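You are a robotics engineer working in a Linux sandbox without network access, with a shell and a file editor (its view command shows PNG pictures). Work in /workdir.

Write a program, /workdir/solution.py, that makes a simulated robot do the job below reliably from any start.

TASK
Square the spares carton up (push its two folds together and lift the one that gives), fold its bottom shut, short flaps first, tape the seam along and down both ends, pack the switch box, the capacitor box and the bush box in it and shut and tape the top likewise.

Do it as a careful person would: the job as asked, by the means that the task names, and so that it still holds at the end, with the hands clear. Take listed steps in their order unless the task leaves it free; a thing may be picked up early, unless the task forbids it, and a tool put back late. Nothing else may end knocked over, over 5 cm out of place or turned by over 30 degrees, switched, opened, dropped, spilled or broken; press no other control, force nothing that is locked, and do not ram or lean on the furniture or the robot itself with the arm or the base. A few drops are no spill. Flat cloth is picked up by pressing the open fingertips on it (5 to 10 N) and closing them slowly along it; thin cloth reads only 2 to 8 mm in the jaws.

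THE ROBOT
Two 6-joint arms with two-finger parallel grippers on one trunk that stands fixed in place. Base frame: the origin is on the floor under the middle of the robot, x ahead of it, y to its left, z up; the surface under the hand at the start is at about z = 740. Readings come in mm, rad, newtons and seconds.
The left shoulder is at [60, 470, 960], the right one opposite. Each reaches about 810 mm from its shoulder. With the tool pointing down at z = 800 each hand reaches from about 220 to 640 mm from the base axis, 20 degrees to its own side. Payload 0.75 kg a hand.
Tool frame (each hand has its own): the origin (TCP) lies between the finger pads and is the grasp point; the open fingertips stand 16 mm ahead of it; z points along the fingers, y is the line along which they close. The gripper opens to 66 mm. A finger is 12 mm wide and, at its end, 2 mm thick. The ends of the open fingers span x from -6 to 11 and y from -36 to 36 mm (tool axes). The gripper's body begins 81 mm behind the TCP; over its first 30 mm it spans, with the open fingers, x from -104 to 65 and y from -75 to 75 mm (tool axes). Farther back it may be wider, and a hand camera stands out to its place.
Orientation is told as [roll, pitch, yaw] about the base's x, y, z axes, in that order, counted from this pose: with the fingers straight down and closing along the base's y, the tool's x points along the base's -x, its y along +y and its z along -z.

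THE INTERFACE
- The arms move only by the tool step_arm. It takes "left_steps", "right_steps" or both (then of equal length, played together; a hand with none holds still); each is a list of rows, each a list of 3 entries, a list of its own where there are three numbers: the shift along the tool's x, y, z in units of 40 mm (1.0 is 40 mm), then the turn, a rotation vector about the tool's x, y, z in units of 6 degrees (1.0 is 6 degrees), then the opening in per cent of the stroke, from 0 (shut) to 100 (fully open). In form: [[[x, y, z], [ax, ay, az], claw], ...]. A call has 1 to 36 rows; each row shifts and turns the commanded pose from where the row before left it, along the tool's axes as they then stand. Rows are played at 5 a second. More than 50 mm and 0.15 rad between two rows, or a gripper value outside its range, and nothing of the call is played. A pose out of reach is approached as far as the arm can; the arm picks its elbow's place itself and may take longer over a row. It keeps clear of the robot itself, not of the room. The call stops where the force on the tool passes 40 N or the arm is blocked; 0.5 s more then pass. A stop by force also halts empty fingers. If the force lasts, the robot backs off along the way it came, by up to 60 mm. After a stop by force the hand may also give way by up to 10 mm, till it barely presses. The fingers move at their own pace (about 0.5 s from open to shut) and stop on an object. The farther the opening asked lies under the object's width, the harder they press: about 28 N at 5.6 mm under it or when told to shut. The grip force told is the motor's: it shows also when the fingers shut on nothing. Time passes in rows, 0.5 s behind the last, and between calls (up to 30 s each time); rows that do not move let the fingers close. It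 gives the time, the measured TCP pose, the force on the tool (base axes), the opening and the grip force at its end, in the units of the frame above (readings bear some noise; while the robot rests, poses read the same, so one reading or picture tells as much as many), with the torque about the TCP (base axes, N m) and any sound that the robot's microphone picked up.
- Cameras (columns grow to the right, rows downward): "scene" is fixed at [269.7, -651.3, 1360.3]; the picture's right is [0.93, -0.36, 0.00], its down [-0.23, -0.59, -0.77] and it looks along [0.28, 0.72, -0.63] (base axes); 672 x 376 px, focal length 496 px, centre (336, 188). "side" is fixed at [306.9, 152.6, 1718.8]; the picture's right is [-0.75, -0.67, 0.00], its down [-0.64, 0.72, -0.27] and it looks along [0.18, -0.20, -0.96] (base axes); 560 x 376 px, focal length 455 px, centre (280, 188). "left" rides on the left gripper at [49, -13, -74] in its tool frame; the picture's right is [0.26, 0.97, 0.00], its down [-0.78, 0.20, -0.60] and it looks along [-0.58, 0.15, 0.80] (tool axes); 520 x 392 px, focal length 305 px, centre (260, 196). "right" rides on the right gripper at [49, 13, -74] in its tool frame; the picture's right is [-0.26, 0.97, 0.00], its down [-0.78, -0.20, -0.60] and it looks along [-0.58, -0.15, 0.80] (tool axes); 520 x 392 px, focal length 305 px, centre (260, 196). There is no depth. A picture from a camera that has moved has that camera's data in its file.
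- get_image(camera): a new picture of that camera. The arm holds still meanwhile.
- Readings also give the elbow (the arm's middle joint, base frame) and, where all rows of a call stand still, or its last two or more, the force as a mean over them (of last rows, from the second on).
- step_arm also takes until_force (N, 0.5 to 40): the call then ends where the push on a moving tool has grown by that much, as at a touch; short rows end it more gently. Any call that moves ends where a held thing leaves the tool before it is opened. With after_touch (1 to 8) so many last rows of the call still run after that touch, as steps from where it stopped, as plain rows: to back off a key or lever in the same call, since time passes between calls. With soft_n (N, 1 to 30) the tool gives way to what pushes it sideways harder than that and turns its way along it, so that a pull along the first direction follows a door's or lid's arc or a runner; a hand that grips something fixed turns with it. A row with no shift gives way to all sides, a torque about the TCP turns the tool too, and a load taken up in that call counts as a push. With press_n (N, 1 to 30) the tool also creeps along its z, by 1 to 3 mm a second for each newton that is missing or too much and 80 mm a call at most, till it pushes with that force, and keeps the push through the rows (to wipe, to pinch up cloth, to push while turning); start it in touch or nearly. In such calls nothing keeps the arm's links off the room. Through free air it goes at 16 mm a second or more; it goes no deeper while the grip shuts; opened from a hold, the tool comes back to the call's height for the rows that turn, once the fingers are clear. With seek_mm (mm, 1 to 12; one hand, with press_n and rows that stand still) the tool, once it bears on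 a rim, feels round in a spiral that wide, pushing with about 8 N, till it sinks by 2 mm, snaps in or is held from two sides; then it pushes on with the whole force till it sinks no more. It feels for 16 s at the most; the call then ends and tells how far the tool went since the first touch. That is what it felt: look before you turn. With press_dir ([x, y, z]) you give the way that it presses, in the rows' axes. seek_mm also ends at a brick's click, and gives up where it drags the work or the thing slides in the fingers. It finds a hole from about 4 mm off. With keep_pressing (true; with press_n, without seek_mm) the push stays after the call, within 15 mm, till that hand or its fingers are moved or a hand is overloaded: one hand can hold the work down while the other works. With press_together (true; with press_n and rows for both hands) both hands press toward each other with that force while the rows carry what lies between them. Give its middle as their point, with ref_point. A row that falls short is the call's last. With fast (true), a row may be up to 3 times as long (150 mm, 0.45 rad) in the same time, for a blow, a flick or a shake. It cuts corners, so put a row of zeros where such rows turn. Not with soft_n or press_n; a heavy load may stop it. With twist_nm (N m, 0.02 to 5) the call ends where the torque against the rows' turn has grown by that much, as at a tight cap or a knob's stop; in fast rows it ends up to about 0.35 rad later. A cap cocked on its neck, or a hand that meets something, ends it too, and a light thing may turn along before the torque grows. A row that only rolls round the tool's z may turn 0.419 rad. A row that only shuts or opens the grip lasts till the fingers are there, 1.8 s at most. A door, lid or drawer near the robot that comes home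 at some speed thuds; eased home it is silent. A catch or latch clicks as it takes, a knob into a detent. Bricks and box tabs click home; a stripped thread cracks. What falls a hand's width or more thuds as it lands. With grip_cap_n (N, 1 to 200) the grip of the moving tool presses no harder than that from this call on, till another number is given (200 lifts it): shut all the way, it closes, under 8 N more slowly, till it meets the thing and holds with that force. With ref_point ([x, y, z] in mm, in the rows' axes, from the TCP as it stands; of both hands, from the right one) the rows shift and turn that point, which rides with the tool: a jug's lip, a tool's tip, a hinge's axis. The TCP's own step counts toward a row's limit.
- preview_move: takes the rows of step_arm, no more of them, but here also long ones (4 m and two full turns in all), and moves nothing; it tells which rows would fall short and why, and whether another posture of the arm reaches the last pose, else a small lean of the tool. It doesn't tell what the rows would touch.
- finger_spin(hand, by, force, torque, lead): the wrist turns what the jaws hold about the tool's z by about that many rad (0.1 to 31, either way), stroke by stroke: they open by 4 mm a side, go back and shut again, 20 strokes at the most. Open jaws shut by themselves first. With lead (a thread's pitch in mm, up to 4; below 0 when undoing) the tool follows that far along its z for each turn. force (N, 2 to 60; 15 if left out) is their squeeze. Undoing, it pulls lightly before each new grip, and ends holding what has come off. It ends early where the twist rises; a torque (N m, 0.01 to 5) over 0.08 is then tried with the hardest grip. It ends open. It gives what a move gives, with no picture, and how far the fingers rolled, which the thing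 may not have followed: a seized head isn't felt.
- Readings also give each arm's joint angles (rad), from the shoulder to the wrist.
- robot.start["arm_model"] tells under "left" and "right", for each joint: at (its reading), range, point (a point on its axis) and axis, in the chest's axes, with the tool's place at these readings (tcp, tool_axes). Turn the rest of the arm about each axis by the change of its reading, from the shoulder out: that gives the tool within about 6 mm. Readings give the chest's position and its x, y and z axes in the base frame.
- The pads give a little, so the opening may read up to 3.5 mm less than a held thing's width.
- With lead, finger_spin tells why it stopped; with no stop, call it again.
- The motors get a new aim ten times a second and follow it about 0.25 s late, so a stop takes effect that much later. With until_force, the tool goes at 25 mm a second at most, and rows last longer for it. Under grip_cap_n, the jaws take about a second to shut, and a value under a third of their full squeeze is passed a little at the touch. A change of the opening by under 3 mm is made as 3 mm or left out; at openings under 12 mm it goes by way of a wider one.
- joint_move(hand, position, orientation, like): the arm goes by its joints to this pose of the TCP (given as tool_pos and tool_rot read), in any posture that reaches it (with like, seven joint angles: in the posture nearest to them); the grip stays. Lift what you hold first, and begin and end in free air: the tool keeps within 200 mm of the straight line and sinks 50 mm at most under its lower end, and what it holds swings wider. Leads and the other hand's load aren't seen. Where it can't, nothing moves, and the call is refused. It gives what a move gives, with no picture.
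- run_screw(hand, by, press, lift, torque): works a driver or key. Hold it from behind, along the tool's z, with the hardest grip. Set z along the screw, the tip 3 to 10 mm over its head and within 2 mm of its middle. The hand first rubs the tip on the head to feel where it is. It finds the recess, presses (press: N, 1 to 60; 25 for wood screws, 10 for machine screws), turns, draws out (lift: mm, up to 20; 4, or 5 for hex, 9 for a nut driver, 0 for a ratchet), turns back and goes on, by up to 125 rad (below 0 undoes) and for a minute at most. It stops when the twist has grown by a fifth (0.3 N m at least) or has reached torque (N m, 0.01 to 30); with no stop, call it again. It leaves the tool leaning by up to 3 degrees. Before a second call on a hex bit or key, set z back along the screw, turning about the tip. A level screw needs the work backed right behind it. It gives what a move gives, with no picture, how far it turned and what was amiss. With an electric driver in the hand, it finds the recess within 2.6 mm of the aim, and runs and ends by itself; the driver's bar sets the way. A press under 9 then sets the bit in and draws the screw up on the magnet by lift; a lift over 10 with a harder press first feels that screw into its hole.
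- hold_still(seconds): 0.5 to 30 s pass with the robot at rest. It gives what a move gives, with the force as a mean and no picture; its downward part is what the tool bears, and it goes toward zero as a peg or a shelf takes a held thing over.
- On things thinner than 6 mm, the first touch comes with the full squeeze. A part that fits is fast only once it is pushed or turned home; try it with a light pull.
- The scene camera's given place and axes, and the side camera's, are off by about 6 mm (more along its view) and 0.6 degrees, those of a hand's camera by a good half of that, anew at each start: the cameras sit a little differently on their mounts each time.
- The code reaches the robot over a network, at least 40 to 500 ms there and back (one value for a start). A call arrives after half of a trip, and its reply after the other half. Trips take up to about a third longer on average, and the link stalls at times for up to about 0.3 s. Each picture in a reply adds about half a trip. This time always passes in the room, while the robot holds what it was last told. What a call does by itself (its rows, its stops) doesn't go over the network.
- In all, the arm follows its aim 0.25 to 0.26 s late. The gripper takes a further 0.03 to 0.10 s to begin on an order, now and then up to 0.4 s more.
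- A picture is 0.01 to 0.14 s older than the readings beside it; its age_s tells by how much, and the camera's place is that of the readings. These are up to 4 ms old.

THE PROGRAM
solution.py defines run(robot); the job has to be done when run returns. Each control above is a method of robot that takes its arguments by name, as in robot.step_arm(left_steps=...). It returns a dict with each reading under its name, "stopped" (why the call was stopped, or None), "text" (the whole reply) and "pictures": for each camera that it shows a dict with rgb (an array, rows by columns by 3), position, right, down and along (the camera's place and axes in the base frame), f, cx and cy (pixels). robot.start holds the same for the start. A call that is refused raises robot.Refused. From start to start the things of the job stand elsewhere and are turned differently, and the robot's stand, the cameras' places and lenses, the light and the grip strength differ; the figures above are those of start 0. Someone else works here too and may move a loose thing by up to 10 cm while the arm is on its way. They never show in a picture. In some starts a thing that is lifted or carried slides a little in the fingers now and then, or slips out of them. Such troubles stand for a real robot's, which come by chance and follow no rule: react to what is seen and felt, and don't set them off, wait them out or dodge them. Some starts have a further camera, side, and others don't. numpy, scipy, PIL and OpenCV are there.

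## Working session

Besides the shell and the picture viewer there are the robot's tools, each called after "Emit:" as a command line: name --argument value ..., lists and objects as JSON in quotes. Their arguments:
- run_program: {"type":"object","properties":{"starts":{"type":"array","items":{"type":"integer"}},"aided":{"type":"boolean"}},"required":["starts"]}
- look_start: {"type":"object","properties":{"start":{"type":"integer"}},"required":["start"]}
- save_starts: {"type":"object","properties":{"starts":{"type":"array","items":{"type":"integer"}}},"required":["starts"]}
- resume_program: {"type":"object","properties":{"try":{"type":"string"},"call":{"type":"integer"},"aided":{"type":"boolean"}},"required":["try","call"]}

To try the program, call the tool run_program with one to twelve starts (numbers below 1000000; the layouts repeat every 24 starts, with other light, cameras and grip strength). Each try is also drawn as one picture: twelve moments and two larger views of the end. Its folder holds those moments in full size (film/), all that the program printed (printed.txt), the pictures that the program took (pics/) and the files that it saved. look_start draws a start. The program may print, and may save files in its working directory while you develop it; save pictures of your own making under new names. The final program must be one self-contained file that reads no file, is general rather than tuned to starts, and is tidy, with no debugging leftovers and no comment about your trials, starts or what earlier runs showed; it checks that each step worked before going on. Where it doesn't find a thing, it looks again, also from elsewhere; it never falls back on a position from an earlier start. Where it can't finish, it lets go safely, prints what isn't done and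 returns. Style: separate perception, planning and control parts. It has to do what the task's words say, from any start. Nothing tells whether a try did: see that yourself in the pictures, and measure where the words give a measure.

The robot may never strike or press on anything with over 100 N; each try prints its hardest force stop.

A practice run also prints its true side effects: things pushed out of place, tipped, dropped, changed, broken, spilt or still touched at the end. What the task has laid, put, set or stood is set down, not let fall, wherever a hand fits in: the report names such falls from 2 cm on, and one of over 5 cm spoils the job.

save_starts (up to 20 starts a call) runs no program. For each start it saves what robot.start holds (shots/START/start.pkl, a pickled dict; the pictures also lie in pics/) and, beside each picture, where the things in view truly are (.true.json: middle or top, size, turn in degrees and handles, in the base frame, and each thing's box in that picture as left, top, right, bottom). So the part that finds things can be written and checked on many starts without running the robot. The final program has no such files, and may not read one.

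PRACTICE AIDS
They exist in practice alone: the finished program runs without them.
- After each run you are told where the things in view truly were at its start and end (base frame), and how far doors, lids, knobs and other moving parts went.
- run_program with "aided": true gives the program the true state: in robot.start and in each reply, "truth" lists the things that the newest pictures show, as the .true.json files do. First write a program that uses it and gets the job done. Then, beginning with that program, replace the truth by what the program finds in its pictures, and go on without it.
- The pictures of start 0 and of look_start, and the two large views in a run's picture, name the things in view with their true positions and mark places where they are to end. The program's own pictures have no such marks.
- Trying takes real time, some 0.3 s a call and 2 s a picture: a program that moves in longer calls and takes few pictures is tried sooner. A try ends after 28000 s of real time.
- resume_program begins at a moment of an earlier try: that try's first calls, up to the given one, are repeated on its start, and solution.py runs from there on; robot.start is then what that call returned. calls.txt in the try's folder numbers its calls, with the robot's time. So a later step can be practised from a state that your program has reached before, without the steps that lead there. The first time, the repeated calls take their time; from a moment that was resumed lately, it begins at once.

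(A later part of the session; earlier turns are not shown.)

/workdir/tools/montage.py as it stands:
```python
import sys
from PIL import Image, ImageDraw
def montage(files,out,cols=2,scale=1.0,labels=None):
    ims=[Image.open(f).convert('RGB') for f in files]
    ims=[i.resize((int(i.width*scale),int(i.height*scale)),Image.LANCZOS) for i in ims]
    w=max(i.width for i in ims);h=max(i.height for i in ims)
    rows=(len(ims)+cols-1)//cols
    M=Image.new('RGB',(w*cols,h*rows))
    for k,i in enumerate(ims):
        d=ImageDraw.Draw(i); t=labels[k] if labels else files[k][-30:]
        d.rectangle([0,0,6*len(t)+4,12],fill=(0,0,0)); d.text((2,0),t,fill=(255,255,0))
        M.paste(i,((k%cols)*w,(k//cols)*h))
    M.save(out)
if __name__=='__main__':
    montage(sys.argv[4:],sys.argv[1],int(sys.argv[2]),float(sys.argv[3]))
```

```bash
cd /workdir; cat dev/exp.py; cat tools/dry.py tools/d.sh tools/lg.sh
```

```text
from dbg import *
def tip(p,R,gap=None,push=np.zeros(3)): return Goal(p-R@FINGERTIP,R,gap,push)
def both(L): return {h:[x[h] for x in L] for h in L[0]}
def frame(b,fake=None):
    b.pic('side','scene'); c,C=box(b); b.show(); u=unit(C[:,0]*vec(1,1,0))
    if DRY and fake: u=turn(Z,fake[2])@Y; c=vec(fake[0],fake[1],c[2])
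    return c+48*Z,u,np.cross(u,Z)
def att(u,v,lu,lv,psi): return axes(-Z-u*np.tan(np.radians(lu))-v*np.tan(np.radians(lv)),x=u*cos(psi)+v*sin(psi))
def own(s,t): return axes(vec(0,-s*sin(t),-cos(t)),x=s*Y)
def turnbox(b,fr,c1,yaw1,F=6,t=35):
    top,u,v=fr; y0=np.degrees(np.arctan2(-u[0],u[1])); c1=vec(c1[0],c1[1],top[2])
    def P(k,gap,F=0,h=-25):
        uu=turn(Z,y0+(yaw1-y0)*k)@Y; c=top+(c1-top)*k
        return {n:tip(c+s*uu*(111+gap)+h*Z,own(s,t),0,-s*uu*F) for n,s in SIDES}
    b.swing(P(0,30,h=80)); b.move(P(0,25)); b.move(P(0,0,F),8)
    b.move(both([P(k,0,F) for k in np.linspace(0,1,9)]),10)
    b.move(both([P(1,25),P(1,35,h=90)]),15)
BETA=56; TG=axes(vec(cos(BETA),0,-sin(BETA)),y=-Y); tg=vec(-187,33.5,-10)
def guntool(b,o,G,gap=None,F=np.zeros(3)): return Goal(o+G@b.keep.get('tg',tg),G@b.keep.get('TG',TG),gap,F)
def gunsee(b,fr=None,update=False):
    if DRY: return
    p,R=b.right.p,b.right.R; G0=R@b.keep.get('TG',TG).T; x=true_gun(b,G0)
    if not x: return print('     gun unseen')
    o,G=x; t=G0.T@(p-o)
    print('     gun',I(o),'dG',I(np.degrees(rotvec(G0.T@G))),'tcp in gun',I(G.T@(p-o)),'eff',I(t),*(['roller uvh',I(np.array([fr[1],fr[2],Z])@(o-fr[0]))] if fr else []))
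    if update: b.keep['tg']=G.T@(p-o); b.keep['TG']=G.T@R; b.save()
def use(d,phi):
    gx=-d*sin(phi)-Z*cos(phi); gy=-d*cos(phi)+Z*sin(phi); return np.column_stack([gx,gy,np.cross(gx,gy)])
def take(b):
    setbeta(b,56); b.keep['tg']=tg
    t=b.truth['red tape gun']; G=turn(Z,t['yaw']); o=np.array(t['centre'])+G@vec(141,-50.5,0); o[2]=769; b.keep['home']=(o,G)
    g=guntool(b,o,G,50)
    def up(dz,pitch,gap,F=0,back=0): return Goal(g.p+dz*Z-back*G[:,0],turn(G[:,1],-pitch)@g.R,gap,F*Z)
    S=[up(45,10,50),up(0,0,50),up(25,6,0,2,8),up(45,14,0,3,25),up(95,28,0,4,35)]
    b.swing({'right':S}); b.move({'right':S[1]},10)
    b.move({'right':up(0,0,0)},rest=5,grip_cap_n=10); b.pic('right'); b.keep['held']=True
    b.move({'right':S[2]},10); b.pic('right'); gunsee(b)
    b.move({'right':S[3]},10,rest=2); b.pic('right'); gunsee(b)
    b.move({'right':S[3]},rest=2,grip_cap_n=200); setbeta(b,42)
    b.move({'right':S[4]},14); b.pic('scene','right'); gunsee(b,None,True)
def roller(b,fr,a,h,phi,Fu=0,Fz=0):
    top,u,v=fr; return guntool(b,top+a*u+h*Z,use(u,phi),0,Fu*u+(Fz+4)*Z)
def hold(fr,a,h,F=0,lean=35):
    top,u,v=fr; return tip(top+a*u+h*Z,att(u,v,lean,0,0),66,-F*Z)
def setbeta(b,beta): b.keep['TG']=axes(vec(cos(beta),0,-sin(beta)),y=-Y)
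def squeeze(c,yaw,theta,tau,F=0,off=0,sig=1,gap=66):
    u=turn(Z,yaw)@Y; w=turn(u,theta)@Z; out={}
    for (n,s),t in zip(SIDES,tau):
        R=axes(-s*u*cos(t)-w*sin(t),x=sig*(w*cos(t)-s*u*sin(t)))
        out[n]=tip(c+s*u*(112+off),R,gap,-s*u*F+0.6*Z*(F>0))
    return out
def putback(b):
    o,G=b.keep['home']; g=Goal(o+G@b.keep['tg'],G@TG,0)
    def up(dz,pitch,gap,F=0): return Goal(g.p+dz*Z,turn(G[:,1],-pitch)@g.R,gap,F*Z)
    S=[up(95,28,0,4),up(35,12,0,4),up(18,6,0,2),up(0,0,0,0)]
    b.swing({'right':S},step=25,spin=5); b.move({'right':S[1]},20); b.move({'right':S[2:]},8)
    b.move({'right':up(0,0,50)},rest=2); b.keep['held']=False
    b.move({'right':up(45,10,50)})
def yawof(u): return np.degrees(np.arctan2(-u[0],u[1]))
def flip(b,fr,c1,y1,F=8):
    top,u,v=fr; y0=yawof(u); c0=top-60*Z; t0=(45,56); t1=(40,40); L=[]
    for k in np.linspace(0,1,13):
        c=c0+(c1-c0)*k; c[2]=905; L.append(squeeze(c,y0+(y1-y0)*k,-180*k,[(x+(y-x)*k)*cos(180*k) for x,y in zip(t0,t1)],F))
    A=[squeeze(c0+70*Z,y0,0,t0,off=20),squeeze(c0,y0,0,t0,off=18),squeeze(c0,y0,0,t0,F)]; t1=[-t for t in t1]
    E=[squeeze(c1+20*Z,y1,-180,t1,F),squeeze(c1-4*Z,y1,-180,t1,F),squeeze(c1,y1,-180,t1,off=20),squeeze(c1+60*Z,y1,-180,t1,off=70)]
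    b.swing(both(A+L+E)); b.move(A[1]); b.move(A[2],6,rest=2); b.pic('scene','left','right'); b.keep['check']=False
    b.move(both(L[:1]),12); b.pic('scene')
    for i in (1,5,9): b.move(both(L[i:i+4]),15); b.pic('scene')
    b.move(E[0],15); b.move(E[1],6); b.pic('scene'); b.move(both(E[2:]),12); b.pic('scene','side')
def slide(b,fr,c1,y1,F=6,t0=(45,50),t1=(40,40),h=-40):
    top,u,v=fr; y0=yawof(u); c0=top+h*Z; c1=vec(c1[0],c1[1],c0[2])
    def P(k,F=0,off=0,up=0): return squeeze(c0+(c1-c0)*k+up*Z,y0+(y1-y0)*k,0,[x+(y-x)*k for x,y in zip(t0,t1)],F,off,sig=-1)
    L=[P(k,F) for k in np.linspace(0,1,7)]; A=[P(0,off=20,up=60),P(0,off=18)]
    b.swing(both(A+L),100); b.move(A[1]); b.keep['check']=False; b.move(L[0],6); b.move(both(L[1:]),14); b.move(both([P(1,off=16),P(1,off=18,up=25)]),12); b.keep['check']=True
def laydown(b,fr,c1,F=11,rho=65):
    top,u,v=fr; c0=top-48*Z; y0=yawof(u); c1=vec(c1[0],c1[1],815)
    def P(c,yaw,th,F=0,off=0):
        C=turn(Z,yaw)@turn(Y,th); g=c+C@vec(-45,0,14); x=C@turn(Y,-rho)@-Z; u=C[:,1]
        return {n:tip(g+s*u*(112+off),axes(-s*u,x=x),26,-s*u*F+0.6*Z*(F>0)) for n,s in SIDES}
    L=[P(c0,y0,0,F)]+[P(vec(*(c0+(c1-c0)*k)[:2],740+22+max(123*cos(90*k)+75*sin(90*k),125-40*k)),y0*(1-k),90*k,F) for k in np.linspace(0,1,7)]
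    A=[P(c0+25*Z,y0,0,off=40),P(c0,y0,0,off=15)]; E=[P(c1+10*Z,0,90,F),P(c1-2*Z,0,90,F),P(c1,0,90,off=15),P(c1+70*Z,0,90,off=40),P(c1+150*Z-40*X,0,90,off=30)]
    b.swing(both(A+L+E)); b.move(A[1]); b.keep['check']=False; b.move(L[0],6,rest=2); b.move(L[1],10); b.pic('scene'); b.show()
    b.move(both(L[2:]+E[:1]),15); b.pic('scene'); b.show(); b.move(E[1],5); b.move(both(E[2:]),12); b.keep['check']=True
def standup(b,c0,y0,c1,z1,y1=0):
    c0=vec(c0[0],c0[1],815); c1=vec(c1[0],c1[1],z1)
    def P(c,yaw,th,gap,back=0,F=0):
        C=turn(Z,yaw)@turn(Y,th); z=C@vec(cos(12),0,-sin(12))
        return {n:Goal(c+C@vec(-90,s*108.5,30)-z*back,axes(z,y=C[:,1]),gap,F*Z) for n,s in SIDES}
    far=z1-740
    L=[P(vec(*(c0+(c1-c0)*k)[:2],740+22+max(75*cos(90*k)+far*sin(90*k),75+(far-75)*k+15)),y0+(y1-y0)*k,90*k,0,F=0.6) for k in np.linspace(0,1,7)]
    A=[P(c0+90*Z,y0,0,50,65),P(c0,y0,0,50,65),P(c0,y0,0,50)]; E=[P(c1-2*Z,y1,90,0),P(c1,y1,90,40),P(c1+85*Z,y1,90,40)]
    b.swing(both(A+L+E)); b.move(both(A[1:]),15); b.pic('left','right'); b.keep['check']=False; b.move(P(c0,y0,0,0),rest=3); b.move(both(L),20,5); b.pic('scene'); b.show()
    b.move(E[0],7); b.move(E[1],rest=2); b.move(E[2]); b.keep['check']=True
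def onflap(fr,kind,s,a,r,along,F=0,off=3):
    """tip place and push on a flap; F>0 folds inward, F<0 outward"""
    top,u,v=fr; o,t,hinge=(s*u,v,top-4*Z+s*u*108.5) if kind=='short' else (s*v,u,top+s*v*73.5)
    n=-o*cos(a)-Z*sin(a); return hinge-o*r*sin(a)+Z*r*cos(a)+along*t-off*n,n*F
def arcs(fr,kind,R,along,L,off=3):
    W={}
    for n,s in SIDES:
        W[n]=[]
        for a,r,F in L: p,f=onflap(fr,kind,s,a,r,along[s],F,off); W[n].append(tip(p,R[s],0,f))
    return W
def cut(W,i,j=None): return {n:g[i:j] for n,g in W.items()}
def rise(b,dz,names=('left','right'),step=15): b.move({n:Goal(b.hands[n].goal.p+dz*Z,b.hands[n].goal.R) for n in names},step)
def spread(b,fr):
    top,u,v=fr; L=[(12,110,0),(20,58,0),(0,56,-1),(-30,56,-3),(-60,56,-5),(-96,56,-7)]
    W=arcs(fr,'long',{1:att(u,v,32,0,180),-1:att(u,v,-30,0,0)},{1:12,-1:-12},L,-3)
    b.swing(W,30); b.keep['check']=False; b.move(cut(W,1,2)); b.move(cut(W,2),10); b.pic('scene'); b.wait(3); rise(b,100); b.keep['check']=True
    b.keep['flaps']={'front top flap':-56,'back top flap':-56}
    W=arcs(fr,'short',{1:att(u,v,20,0,180),-1:att(u,v,-15,0,0)},{1:0,-1:0},L,-3)
    b.swing(W,0); b.keep['check']=False; b.move(cut(W,1,2)); b.move(cut(W,2),10); b.pic('scene'); b.wait(3); rise(b,100); b.keep['check']=True
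    b.keep['flaps']={f'{w} top flap':-56 for w in ('front','back','left','right')}
BOXES={'switch box':(80,46,36),'capacitor box':(70,42,34),'bush box':(60,40,30)}
def pack(b,name,fr,du,roll):
    top,u,v=fr; l,w,h=BOXES[name]; P=axes(-Z-u*np.tan(np.radians(roll)),x=-v); q=top+du*u-16*v; q[2]=747+h+4
    def where(): t=b.truth[name]; return vec(t['centre'][0],t['centre'][1],742+h),axes(-Z,x=turn(Z,t['yaw'])@X)
    g,R=where(); A=[Goal(g+170*Z,R,66),Goal(g+35*Z,R,66),Goal(g,R,66)]; B=[Goal(q+175*Z+roll*2*u,P),Goal(q+30*Z,P),Goal(q,P)]
    b.swing({'left':A+A[:1]+B}); b.move({'left':A[1]}); b.pic('left'); g,R=where()
    b.move({'left':[Goal(g+35*Z,R),Goal(g,R)]},10); b.move({'left':Goal(g,R,w-8)},rest=3)
    b.move({'left':[Goal(g+170*Z,R)]+B[:2]}); b.move({'left':B[2]},8); b.pic('left'); print(name,b.truth[name]['centre'],b.left.opening)
    b.move({'left':Goal(q,P,w+7)},rest=2); b.move({'left':Goal(q+150*Z+roll*2*u,P)}); b.pic('left'); print(name,b.truth[name]['centre'])
def shorts(b,fr,a0):
    top,u,v=fr; R={s:axes(-Z-s*u*np.tan(np.radians(15))+v*np.tan(np.radians(20)),x=-s*u*cos(50)-v*sin(50)) for s in (1,-1)}
    L=[(a0*0.6-12,135,0),(a0-12,92,0),(a0-18,70,0),(a0/2-8,58,1),(0,54,3),(30,52,5),(60,52,6),(90,52,6),(105,52,6),(120,52,7),(135,52,8),(138,52,9)]
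    W=arcs(fr,'short',R,{1:28,-1:28},L,4)
    b.swing(W,30); b.move(cut(W,1,2)); b.keep['check']=False; b.move(cut(W,2,6),10); b.pic('scene'); b.move(cut(W,6),10); b.wait(8); b.pic('side'); b.show()
    b.move({n:[g[i]._replace(push=np.zeros(3)) for i in (-3,-5,-6)] for n,g in W.items()},15); rise(b,70); b.keep['check']=True
def longs(b,fr,a0):
    top,u,v=fr; W={}
    L=[(a0*0.6-14,135,0),(a0-16,95,0),(a0-20,68,0),(a0/2-8,62,1),(0,62,3),(14,62,6),(24,62,8),(32,62,9),(40,62,9),(48,62,7),(60,60,7),(75,56,7),(92,50,9)]
    for n,s in SIDES:
        W[n]=[]
        for i,(a,r,F) in enumerate(L):
            out=-a0*0.3*(1 if i<3 else 0.5 if i==3 else 0); p,f=onflap(fr,'long',s,a,r,s*np.clip(a-45,0,30)*0.6,F,2)
            W[n].append(tip(p,att(u,v,40,out-6,180) if s>0 else att(u,v,-30,-out,0),0,f))
    b.swing(W,30); b.move(cut(W,1,2)); b.keep['check']=False; b.move(cut(W,2,6),10)
    for i in (6,7,8):
        b.move(cut(W,i,i+1),5)
        for k in range(5):
            lag=(b.left.p-b.right.p-W['left'][i].p+W['right'][i].p)@v; print('lag',round(lag))
            if lag<18: break
            b.wait(3); b.show(['left','right'])
    b.move(cut(W,9),8); b.wait(8); rise(b,90); b.keep['check']=True
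def straddle(b,fr):
    top,u,v=fr; W={}
    L=[(-6,135,0,0),(-10,85,0,0),(-15,55,0,0),(0,39,1,1),(12,38,3,2),(25,40,6,2),(38,44,7,3),(50,48,7,3)]
    for n,s in SIDES:
        d=unit(32*s*u+42*s*v-42*Z); z=-unit(42*s*u+32*Z); R=axes(z,y=d)
        if R[:,0]@v>0: R=axes(z,y=-d)
        W[n]=[]
        for a,r,F,D in L:
            p,f=onflap(fr,'long',-s,a,r,18*s,F,5); W[n].append(tip(p+34*d+max(0,r-55)*(a<0)*0.4*s*u,R,66,f-D*Z))
    b.swing(W,30); b.move(cut(W,1,3),15); b.pic('scene'); b.keep['check']=False; b.move(cut(W,3,5),8); b.move(cut(W,5,7),8); b.move(cut(W,7),8); b.pic('scene','left'); b.wait(4)
    b.move({n:[g[i]._replace(push=np.zeros(3)) for i in (6,5)]+[Goal(g[5].p-g[5].R[:,2]*45+25*Z,g[5].R),Goal(g[5].p-g[5].R[:,2]*45+80*Z,g[5].R)] for n,g in W.items()},12); b.keep['check']=True
def tape(b,fr,ready=False):
    top,u,v=fr
    def G(*L): return [roller(b,fr,*x) for x in L]
    def go(*L,step=6): b.move({'right':G(*L)},step); b.pic('scene'); gunsee(b,fr)
    def side(a,w,h,F=0): return tip(top+a*u+w*v+h*Z,att(u,v,22,45,0),0,F*(0.25*v-Z))
    if not ready:
      b.swing({'left':[hold(fr,70,85),hold(fr,70,0)]},30); b.keep['check']=False
      b.move({'left':[hold(fr,70,40),hold(fr,70,15,8),hold(fr,70,2,14)]},8); b.keep['flaps']={f'{w} {e} flap':90 for w in ('front','back','left','right') for e in ('top','bottom') if (e=='top')==(top[2]<870)}; b.keep['check']=True
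      b.swing({'right':G((-180,20,0),(-122,-45,0),(-122,13,0),(20,13,0),(120,11,20),(122,-14,47),(122,-56,47),(130,-56,30))},60,step=25,spin=5)
      b.pic('scene','right'); gunsee(b,fr,True); b.move({'right':G((-160,-45,0))},18); b.pic('scene'); gunsee(b,fr)
    go((-124,-45,0),(-122,-45,0,7))
    go((-122,8,0,7,3))
    go((-121,18,0,5,2),(-101,18,0,2,0))
    go((-99,13,0,2,-7))
    go((-70,13,0,3,-7))
    go((-30,13.5,3,3,-8),(0,13.5,5,3,-8),step=12)
    b.move({'left':[hold(fr,70,5),hold(fr,110,60),hold(fr,170,80)]},15)
    A=[tip(top+20*u+150*v+55*Z,att(u,v,22,40,0),0),side(10,100,45),side(10,52,20),side(10,52,1,9)]
    b.swing({'left':A}); go((80,13,12,3,-7),step=10); b.move({'left':A[1:]},20)
    go((100,12,18,3,-6),(120,11,20,3,-5),(136,8,20,2,-3),(136,-6,22,1,-3),(122,-8,24,-6,-3))
    go((122,-14,47,-6,-3),(122,-56,47,-6,-3))
    go((124,-56,32,-5,-1))
    go((150,-50,30,0,0),(160,50,20,0,0),step=15)
    b.move({'left':[side(10,52,30),side(30,150,70)]}); b.move({'right':G((0,110,0))})
"""dry run of solution.py with a perfect fake robot: dry.py run call"""
import sys,os,re,builtins
os.makedirs('/tmp/dry',exist_ok=True); os.chdir('/tmp/dry'); open('log.txt','w').close()
sys.path[:0]=['/workdir/dev','/workdir']
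from dbg import *
class Fake:
    Refused=ValueError
    def __init__(s):
        if sys.argv[1].isdigit():
            import json
            s.start=pickle.load(open(f'/workdir/shots/{sys.argv[1]}/start.pkl','rb')); T={}
            for f in glob.glob(f'/workdir/shots/{sys.argv[1]}/pics/*.true.json'): T.update({t['name']:t for t in json.load(open(f))['things']})
            s.start['truth']=list(T.values()); c=Control(s)
        else: c=Control(None,sys.argv[1],int(sys.argv[2])); s.start=c.r
        s.r=dict(c.r); s.r['truth']=list(c.truth.values()); s.aim={h:x.aim for h,x in c.hands.items()}; s.q={h:x.read_joints for h,x in c.hands.items()}; s.arm={h:x.arm for h,x in c.hands.items()}
    def get_image(s,camera): return dict(pictures={camera:None},truth=s.r['truth'])
    def hold_still(s,seconds): s.r=dict(s.r,t=s.r['t']+seconds); return s.r
    def step_arm(s,**k):
        r=dict(s.r,text='',stopped=None)
        for h in ('left','right'):
            if h+'_steps' not in k: continue
            p,R=s.aim[h]; q=s.q[h]; arm=s.arm[h]; n=len(k[h+'_steps'])
            for t,w,c in k[h+'_steps']:
                p=p+R@np.array(t)*40; R=R@from_rotvec(np.radians(np.array(w)*6)); q1=min(arm.postures(p,R),key=lambda x:np.abs(x-q).sum())
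                if np.abs(q1-q).max()>0.5 and abs(q1[4])>0.05: print('   JUMP',h,q,q1)
                q=q1
            s.aim[h]=(p,R); s.q[h]=q; q=q+arm.give(q,np.zeros(3)); p,R=arm.pose(q)
            r[h+'_tool_pos']=p; r[h+'_tool_rot']=Rotation.from_matrix(R@np.diag([-1.,1,-1])).as_euler('xyz'); r[h+'_joint angles']=np.insert(q,2,0); r[h+'_opening']=c*0.66
        r['t']+=0.2*n+0.8; s.r=r; return r
import clear,dbg
_play=dbg.Control.play
def play(b,plan,rest,**k):
    W={}; K=b.keep
    if K.get('held'): import exp; W['held']=(K.get('tg',exp.tg),K.get('TG',exp.TG))
    elif 'home' in K: W['gun']=K['home']
    fl={n:t['now'] for n,t in b.truth.items() if 'flap' in n}; fl.update(K.get('flaps',{}))
    x=K.get('fake') or box(b)
    if x and K.get('check',True): W['carton']=clear.panels(*x,fl)
    worst={}
    for i in range(len(next(iter(plan.values())))):
        st={}
        for h,x in b.hands.items():
            q,gap=(plan[h][i][:2] if h in plan else (x.q,x.gap)); p,R,pts,_=x.arm.chain(q); st[h]=(p,R,gap,pts[2],pts[3])
        for n,d in clear.check(st,W).items():
            if d<(25 if re.match(r'l.*\|r\.',n) else 2 if 'finger' in n or 'gun' in n else 10) and d<worst.get(n,99): worst[n]=d
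    if os.environ.get('TR')==str(b.n+1):
        for i in range(len(next(iter(plan.values())))): builtins.print(*[(h,I(b.hands[h].arm.pose(plan[h][i][0])[0]),plan[h][i][0]) for h in plan])
    if worst: print('Q',b.n+1,' '.join(f'{n}:{d:.0f}' for n,d in sorted(worst.items(),key=lambda x:x[1])[:5]))
    return _play(b,plan,rest,**k)
dbg.Control.play=play
import solution; f=Fake(); solution.run(f)
for l in open('log.txt'):
    if re.search('UNREACH|JUMP|^Q',l): builtins.print('\n'+l.rstrip()[:200])
    elif l[0]=='#': builtins.print(l.split()[0],end=' ')
builtins.print('took',round(f.r['t']-f.start['t']))
#!/bin/bash
python3 /workdir/tools/dry.py $1 $2 2>&1 | sed 's/#[0-9]* //g' | grep . | grep -v "${X:-table:[89]$}" | tail -${N:-14} | cut -c1-200
#!/bin/bash
# lg.sh RUN START [fromcall] [tocall]
awk -v a=${3:-0} -v b=${4:-9999} '/^#/{n=substr($1,2)+0} n>=a && n<=b' /workdir/runs/$1_start$2/log.txt | sed 's/ B\[- - - -\]//; s/ T\[- - - -\]//; s/ w\[[^]]*\]//' | cut -c1-${W:-200}
```

```bash
cd /workdir; cat src/p3_views.py src/p4_flat.py src/p7_eyes.py; cat runs/062_start5/log.txt; ls runs/062_start5 runs/062_start5/pics
```

```text
# ---------------------------------------------------------------------------
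# Perception: pictures, and where the cameras and the arms truly are.
# ---------------------------------------------------------------------------

TABLE = 740.0


class View:
    """One picture. `place` and `axes` (right, down, along) follow the calibration."""

    def __init__(self, camera, picture, hand=None):
        self.camera, self.rgb = camera, np.ascontiguousarray(picture["rgb"], np.uint8)
        self.f, self.centre = picture["f"], vec(picture["cx"], picture["cy"]) - 0.5
        self.place = vec(*picture["position"])
        self.axes = Rotation.from_matrix(np.transpose([picture[k] for k in ("right", "down", "along")])).as_matrix()
        self.arm = hand and hand.arm
        self.joints = hand and hand.read_joints
        p, R = self.arm.pose(self.joints) if hand else (np.zeros(3), np.eye(3))
        self.mounted = R.T @ (self.place - p), R.T @ self.axes

    def correct(self, errors):
        """Errors: shift and turn of the camera on its mount, then the offsets of its arm's joints."""
        p, R = self.arm.pose(self.joints + errors[6:]) if self.arm else (np.zeros(3), np.eye(3))
        self.place = p + R @ (self.mounted[0] + errors[:3])
        self.axes = R @ from_rotvec(errors[3:6]) @ self.mounted[1]
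        return self

    def project(self, points):
        local = (points - self.place) @ self.axes
        return self.centre + self.f * local[..., :2] / np.maximum(local[..., 2:], 1)

    def rays(self, pixels):
        flat = (pixels - self.centre) / self.f
        return flat @ self.axes[:, :2].T + self.axes[:, 2]

    def on_level(self, pixels, z):
        rays = self.rays(pixels)
        return self.place + rays * (z - self.place[2]) / rays[..., 2:]

    def homography(self, origin, across, down):
        """From the pixels of a map, which lies at `origin` with these steps, to the picture's."""
        K = np.array([[self.f, 0, self.centre[0]], [0, self.f, self.centre[1]], [0, 0, 1]])
        return K @ self.axes.T @ np.column_stack([across, down, origin - self.place])

    def mapped(self, image, origin, across, down, size):
        """An image of this view as it lies on a plane, and where the plane is in the picture."""
        H = self.homography(origin, across, down)
        flags = cv2.INTER_LINEAR | cv2.WARP_INVERSE_MAP
        ahead = H[2, 0] * np.arange(size[0]) + H[2, 1] * np.arange(size[1])[:, None] + H[2, 2] > 0
        seen = cv2.warpPerspective((~self.robot).astype(np.uint8) * 255, H, size, flags=flags) == 255
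        return cv2.warpPerspective(image, H, size, flags=flags), seen & ahead

    @cached_property
    def robot(self):
        """Where the picture shows large dark grey parts."""
        smooth = cv2.GaussianBlur(self.rgb, (0, 0), 1).astype(float)
        top, low = smooth.max(axis=2), smooth.min(axis=2)
        dark = ((top - low < 0.27 * top + 4) & (top < 110) | (top < 32)).astype(np.uint8)
        size = 9 if self.arm else 5
        return cv2.dilate(cv2.morphologyEx(dark, cv2.MORPH_OPEN, np.ones((size, size))), np.ones((7, 7))) > 0


def table_features(view):
    """Features of the picture as laid on the table: places there, turns, descriptors and pixels."""
    origin, across, down = vec(720, 420, TABLE + 5), -Y / 1.2, -X / 1.2
    grey, seen = view.mapped(cv2.cvtColor(view.rgb, cv2.COLOR_RGB2GRAY), origin, across, down, (1010, 580))
    mask = cv2.erode(seen.astype(np.uint8), np.ones((7, 7)))
    points, descriptors = cv2.SIFT_create(contrastThreshold=0.008).detectAndCompute(grey, mask)
    if len(points) < 2:
        return None
    best = np.argsort([-point.response for point in points])[:1500]
    places = np.array([points[i].pt for i in best]) - 0.25
    pixels = cv2.perspectiveTransform(places[None], view.homography(origin, across, down))[0]
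    return places, np.array([points[i].angle for i in best]), descriptors[best], pixels


def matched_pixels(a, b):
    """The pixels at which two pictures show the same spots of the table top."""
    pairs = np.array([(first.queryIdx, first.trainIdx) for first, second in cv2.BFMatcher().knnMatch(a[2], b[2], k=2)
                      if first.distance < 0.78 * second.distance], int).reshape(-1, 2)
    i, j = pairs.T
    near = (np.linalg.norm(a[0][i] - b[0][j], axis=1) < 150) & (np.abs(wrap(a[1][i] - b[1][j])) < 25)
    i, j = i[near], j[near]
    agree = cv2.findHomography(a[0][i], b[0][j], cv2.RANSAC, 5.0)[1] if len(i) >= 12 else None
    if agree is None or agree.sum() < 10:
        return None
    return a[3][i[agree[:, 0] > 0]], b[3][j[agree[:, 0] > 0]]


class Calibration:
    """Joint offsets and camera mounts, from spots of the table top that several pictures show."""

    FIXED_SPREAD = vec(6, 6, 6, 0.01, 0.01, 0.01)
    HAND_SPREAD = vec(4.5, 2.5, 4.5, 0.004, 0.004, 0.004, 0.01, 0.009, 0.005, 0.04, 0.025, 0.03)

    def __init__(self, views):
        self.views = views
        spreads = {view.camera: self.HAND_SPREAD if view.arm else self.FIXED_SPREAD for view in views}
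        ends = np.cumsum([len(spread) for spread in spreads.values()])
        self.slices = {name: slice(end - len(spreads[name]), end) for name, end in zip(spreads, ends)}
        self.spread = np.concatenate(list(spreads.values()))
        self.values = np.zeros(len(self.spread))
        features = [table_features(view) for view in views]
        self.pairs = [(views[i], views[j], *pixels) for i in range(len(views)) for j in range(i)
                      if features[i] and features[j] and (pixels := matched_pixels(features[i], features[j]))]

    def errors(self, camera):
        return (self.values * self.spread)[self.slices[camera]]

    def misses(self, values, level):
        """For each match, in pixels: how far the rays miss each other, and their meeting its expected level."""
        self.values = values
        for view in self.views:
            view.correct(self.errors(view.camera))
        out = []
        for a, b, pixels_a, pixels_b in self.pairs:
            on_a, on_b = a.on_level(pixels_a, TABLE), b.on_level(pixels_b, TABLE)
            height, doubt = level(on_a)
            slope_a, slope_b = ((on - view.place)[:, :2] / (TABLE - view.place[2]) for on, view in ((on_a, a), (on_b, b)))
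            parallax = slope_a - slope_b
            miss = (on_a - on_b)[:, :2] + parallax * height[:, None]
            size = np.linalg.norm(parallax, axis=1) + 1e-6
            grain = np.hypot(*(np.linalg.norm(on - view.place, axis=1) / view.f for on, view in ((on_a, a), (on_b, b))))
            out.append(np.column_stack([(miss[:, 0] * parallax[:, 1] - miss[:, 1] * parallax[:, 0]) / size / grain,
                                        (miss * parallax).sum(axis=1) / size / np.hypot(grain, size * doubt / 0.3)]))
        return np.vstack(out)

    def solve(self, level, scales):
        """`level` gives the expected height over the table at given places, and its doubt."""
        share = np.concatenate([np.full(len(pair[2]), 1 / max(len(pair[2]), 25)) for pair in self.pairs])
        for scale in scales:
            values = self.values
            miss = self.misses(values, level)
            J = np.array([(self.misses(values + 0.01 * step, level) - miss).ravel() / 0.01
                          for step in np.eye(len(values))])
            weight = np.repeat(share / (1 + (miss ** 2).sum(axis=1) / scale ** 2), 2) / (0.4 * scale) ** 2
            self.values = values - np.linalg.solve((J * weight) @ J.T + np.eye(len(values)),
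                                                   (J * weight) @ miss.ravel() + values)
        return np.median(np.linalg.norm(self.misses(self.values, level), axis=1))


def any_level(places):
    return np.full(len(places), 5.0), np.full(len(places), 6.0)
def darkness(view):
    """How much darker than their brown surroundings the pixels are: print and slots."""
    smooth = cv2.GaussianBlur(view.rgb, (0, 0), 0.7)
    ground = cv2.morphologyEx(smooth, cv2.MORPH_CLOSE, np.ones((15, 15))).astype(np.float32) + 1
    brown = (ground[..., 2] < 0.8 * ground[..., 0]) & (ground[..., 1] > 0.6 * ground[..., 0])
    return np.clip(1 - smooth[..., 0] / ground[..., 0], 0, 0.5) * brown


class FlatCarton:
    """The flat carton: its middle and its yaw, which is 0 when the folds lie left and right."""

    HALF_LENGTH, HALF_WIDTH, FACE = 185.0, 123.0, TABLE + 10.5
    MARKS = [((48, 123), (32.5, 37.5), 1.0), ((-123, -48), (32.5, 37.5), 1.0),
             ((-5.5, 27.5), (-148, -2), 0.65), ((-25.5, -17), (-138, -11), 0.3)]

    def __init__(self, x, y, yaw, likeness=1.0):
        self.middle, self.yaw, self.likeness = vec(x, y, TABLE), yaw, likeness

    def level(self, places):
        """Expected height over the table at these places, and its doubt."""
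        local = np.abs((places - self.middle) @ turn(Z, self.yaw))[:, :2]
        outside = (local - (self.HALF_WIDTH, self.HALF_LENGTH)).max(axis=1)
        return np.where(outside < 5, 9.0, 0.0), np.select([outside < -12, outside < 20], [3, 10], 0.2)

    @classmethod
    def find(cls, views):
        maps = [view.mapped(darkness(view), vec(150, -400, cls.FACE), X, Y, (600, 750)) for view in views]
        count = np.sum([seen for _, seen in maps], axis=0)
        dark = (np.sum([image * seen for image, seen in maps], axis=0) / np.maximum(count, 1)).astype(np.float32)
        rough = cls.match(dark, (300, 375), np.arange(-60, 61, 3.0), 3, 165)
        return cls.match(dark, rough.middle[:2] - (150, -400), rough.yaw + np.arange(-3, 3.1, 0.3), 1, 8)

    @classmethod
    def match(cls, dark, around, yaws, step, reach):
        """Slides the marks over the map of darkness, within `reach` mm of a place."""
        marks = np.zeros((360, 240), np.float32)
        across, along = np.meshgrid(np.arange(240) - 119.5, np.arange(360) - 179.5)
        for (x0, x1), (y0, y1), shade in cls.MARKS:
            marks[(across > x0) & (across < x1) & (along > y0) & (along < y1)] = shade
        marks, dark = (cv2.GaussianBlur(image, (0, 0), step + 0.5) for image in (marks, dark))
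        marks = cv2.resize(marks, None, fx=1 / step, fy=1 / step, interpolation=cv2.INTER_AREA)
        margin, best = reach // step, cls(0, 0, 0, -1)
        size = np.array(marks.shape[::-1]) + 2 * margin
        for yaw in yaws:
            A = turn(Z, yaw)[:2, :2] * step
            window = cv2.warpAffine(dark, np.column_stack([A, around - A @ (size - 1) / 2]), size.tolist(),
                                    flags=cv2.INTER_LINEAR | cv2.WARP_INVERSE_MAP)
            _, likeness, _, at = cv2.minMaxLoc(cv2.matchTemplate(window, marks, cv2.TM_CCOEFF_NORMED))
            if likeness > best.likeness:
                best = cls(*(around + A @ (np.array(at) - margin) + (150, -400)), yaw, likeness)
        return best
class Eyes:
    """Takes pictures from suitable places and keeps the calibration."""

    SURVEY = [(0.60, 0.71, 0.85, 0.70, 1.77, 0.62), (0.26, 0.34, 2.01, 1.62, 0.77, 1.71),
              (0.26, -0.04, 2.34, 1.09, 1.19, -0.36), (1.49, 0.11, 2.09, -0.96, 1.25, -0.25),
              (1.33, 0.10, 2.39, -2.22, 0.59, -1.78), (0.64, 0.72, 0.79, -0.06, 1.46, -2.56),
              (0.60, 0.74, 0.97, 0.12, 1.49, -1.69)]

    def __init__(self, control, pictures):
        self.control, self.calibration = control, None
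        self.fixed = {name: vec(*picture["position"]) for name, picture in pictures.items() if name not in control.hands}

    def view(self, camera):
        view = View(camera, self.control.picture(camera), self.control.hands.get(camera))
        return view.correct(self.calibration.errors(camera)) if self.calibration else view

    def views(self, hands=("left", "right")):
        return [self.view(camera) for camera in (*self.fixed, *hands)]

    def viewpoint(self, hand, target, choice=0):
        """A pose from which the hand sees the target, with its arm little in the fixed cameras' way."""
        spots = target + [(x, y, 0) for x in (-90, 0, 90) for y in (-130, 0, 130)]
        options = []
        for bearing in (0, 30, 55, -25):
            for lean, distance in ((0, 330), (15, 380), (28, 430)):
                R = turn(Z, hand.side * bearing) @ leaning(hand.side, lean)
                p = target - R @ (CAMERA_PLACE * (1, hand.side, 1) + distance * CAMERA_AIM * (1, hand.side, 1))
                q = hand.arm.postures(p, R)[0]
                centres, radii = hand.balls(q)
                if hand.arm.room(q) < 0.1 or min((distance_to(block, centres) - radii).min()
                                                 for block in self.control.obstacles()) < 20:
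                    continue
                cost = 0.001 * abs(bearing - 20) + 0.004 * lean
                for name, place in self.fixed.items():
                    rays = (spots - place) / np.linalg.norm(spots - place, axis=1)[:, None]
                    apart = np.linalg.norm(np.cross(rays[:, None], centres - place), axis=2) - radii
                    cost += (1 if name == "scene" else 0.4) * (apart.min(axis=1) < 15).mean()
                options.append((cost, Goal(p, R, FULL_GAP)))
        options.sort(key=lambda option: option[0])
        return options[min(choice, len(options) - 1)][1]

    def look_at(self, target, choice=0):
        self.control.swing({name: self.viewpoint(hand, target, choice) for name, hand in self.control.hands.items()})
        return self.views()

    def survey(self):
        """Calibrates arms and cameras on the table top, and finds the flat carton on it."""
        views = []
        for joints in self.SURVEY:
            self.control.swing({name: Goal(*hand.arm.pose(vec(*joints)), FULL_GAP)
                                for name, hand in self.control.hands.items()}, rest=3)
            views += [self.view(name) for name in self.control.hands]
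        views += self.look_at(vec(430, -40, TABLE))
        calibration = Calibration(views)
        calibration.solve(any_level, (20, 8, 3, 1.5, 1, 0.7))
        miss = calibration.solve(FlatCarton.find(views).level, (1.5, 1, 0.7, 0.7))
        self.calibration = calibration
        for name, hand in self.control.hands.items():
            hand.calibrate(calibration.errors(name)[6:])
        return views, miss
#40 77s |l [434 173 816] e[0 0 1] F[0 0 1] |r [437 -231 813] e[2 2 -3] F[3 3 -1] || [435 -16 718] y1 w[100 1 0] a2 B[0 0 0 -] T[0 0 0 -]
#41 79s |l [433 175 752] e[-2 5 -4] F[0 1 5] |r [436 -231 760] e[2 2 1] F[-1 1 4] || [435 -16 718] y1 w[100 1 0] a2 B[0 0 0 -] T[0 0 0 -]
#44 81s |l [431 160 753] e[-4 2 -4] F[-3 4 2] |r [437 -219 759] e[2 2 0] F[-3 -4 2] || [434 -15 718] y1 w[100 2 -1] a2 B[0 0 0 -] T[0 0 0 -]
#45 82s |l [431 160 753] e[-4 0 -4] F[1 7 4] |r [437 -219 758] e[2 4 -1] F[1 -9 7] || [434 -15 718] y1 w[100 2 -1] a2 B[0 0 0 -] T[0 0 0 -]
#48 88s |l [420 74 755] e[-14 -14 0] F[-2 3 1] |r [426 -265 844] e[-8 23 -2] F[4 2 -1] || [440 -103 718] y7 w[100 10 1] a2 B[0 0 0 -] T[0 0 0 -]
TRY True False 15 25 8
#50 89s |l [413 63 757] e[-22 -25 1] F[-4 5 1] |r [425 -261 844] e[-10 27 -1] F[3 1 -2] || [437 -113 719] y8 w[99 13 0] a2 B[0 0 0 -] T[0 0 0 -]
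runs/062_start5:
calls.txt
film
film.png
log.txt
pics
printed.txt
solution.py
st

runs/062_start5/pics:
049_side.json
049_side.png
053_left.json
053_left.png
054_side.json
054_side.png
058_left.json
058_left.png
059_side.json
059_side.png
062_side.json
062_side.png
064_scene.json
064_scene.png
065_side.json
065_side.png
```

```bash
cd /workdir; python3 tools/montage.py view/a.png 3 1 runs/062_start5/pics/053_left.png runs/062_start5/pics/058_left.png runs/062_start5/pics/059_side.png runs/062_start5/pics/062_side.png runs/062_start5/pics/064_scene.png; cat runs/008_start22/solution.py | head -50; cat runs/008_start22/log.txt | cut -c1-220 | head -60
```

```text
import sys; sys.path.insert(0,'/workdir/dev')
from lib import *
def run(robot):
    b=Bot(robot)
    RL=lambda t:axes(A(0,-sd(t),-cd(t)),x=Y)
    RR=lambda t:axes(A(0,sd(t),-cd(t)),x=-Y)
    b.mv(left=at([452,170,850],RL(20)),right=at([452,-255,850],RR(10)),mm=40,deg=8)
    b.mv(left=at([452,160,770],RL(20)),right=at([452,-250,770],RR(10)))
    b.mv(left=at([452,160,740],RL(20)),right=at([452,-250,738],RR(10)),hold=2)
    def two(yl,pr,F,tl=20,tr=10,**k):
        pl=A(452,yl,743); pr=A(452,*pr); u=unit(pl-pr)*F
        b.mv(left=at(pl,RL(tl),F=-u*A(1,1,0)-2*Z),right=at(pr,RR(tr),F=u),hold=2,**k)
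    two(146,(-236,740),8,mm=5)
    two(100,(-274,820),10,mm=8)
    for F in (14,17,20,23,26):
        two(100,(-274,820),F,mm=4)
        if b.truth['left wall']['now']>10: break
    else: return
    b.pic('scene')
    def sq(a,F=2,yl=60):
        two(yl+6,(yl-226-150*cd(a),735+150*sd(a)),F,tl=20+max(0,a-30)*0.5,tr=0,mm=10,deg=4)
    for a in (60,75,90): sq(a)
    b.pic('scene')
    for a in (75,60,45,90,105,120): sq(a)
    b.pic('scene')
    for a in (105,90,75,60,45): sq(a)
    b.pic('scene')
#1 |l [451 179 868] e[-1  4  2] F[-3  2  0] |r [ 455 -255  870] e[3 3 4] F[0 0 2] || [452, 30, 742] y-90 t0 w2 B[0 0 0 -] T[0 0 0 -]
#2 |l [456 167 791] e[4 1 6] F[0 0 1] |r [ 457 -252  790] e[5 1 4] F[0 0 0] || [452, 30, 742] y-90 t0 w2 B[0 0 0 -] T[0 0 0 -]
#3 |l [456 167 761] e[4 1 6] F[0 1 2] |r [ 458 -251  759] e[6 2 5] F[-2 -2 10] || [452, 30, 742] y-90 t0 w2 B[0 0 0 -] T[0 0 0 -]
#4 |l [446 148 760] e[-6 -4  2] F[-6  9  3] |r [ 454 -236  760] e[2 3 4] F[-4 -8  3] || [450, 29, 742] y-89 t0 w2 B[0 0 0 -] T[0 0 0 -]
#5 |l [450 107 760] e[-2  1  2] F[-5 13  2] |r [ 454 -270  830] e[ 2  7 -5] F[ 4 -6  1] || [452, -12, 763] y-89 t11 w2 B[-0 0 0 -] T[0 0 0 -]
#6 |l [450 105 760] e[-2  0  2] F[-2 15  1] |r [ 454 -271  831] e[ 2  6 -5] F[  4 -10   1] || [453, -14, 763] y-89 t11 w2 B[-0 0 0 -] T[0 0 0 -]
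#7 |l [450 105 760] e[-2  0  2] F[-5 18  3] |r [ 454 -271  831] e[ 2  5 -5] F[  3 -13   2] || [453, -14, 763] y-89 t11 w2 B[-0 0 0 -] T[0 0 0 -]
#8 |l [450 104 760] e[-2 -1  2] F[-4 20  4] |r [ 453 -272  831] e[ 1  5 -4] F[  4 -15   2] || [452, -15, 763] y-89 t11 w2 B[-0 0 0 -] T[0 0 0 -]
#9 |l [450 104 760] e[-2 -1  2] F[-4 24  5] |r [ 454 -272  832] e[ 2  5 -3] F[  0 -20   3] || [452, -15, 763] y-89 t11 w2 B[-0 0 0 -] T[0 0 0 -]
#10 |l [450 104 760] e[-2 -2  2] F[-7 28  4] |r [ 454 -272  833] e[ 2  5 -3] F[  2 -24   4] || [453, -15, 763] y-89 t11 w2 B[-0 0 0 -] T[0 0 -0 -]
```

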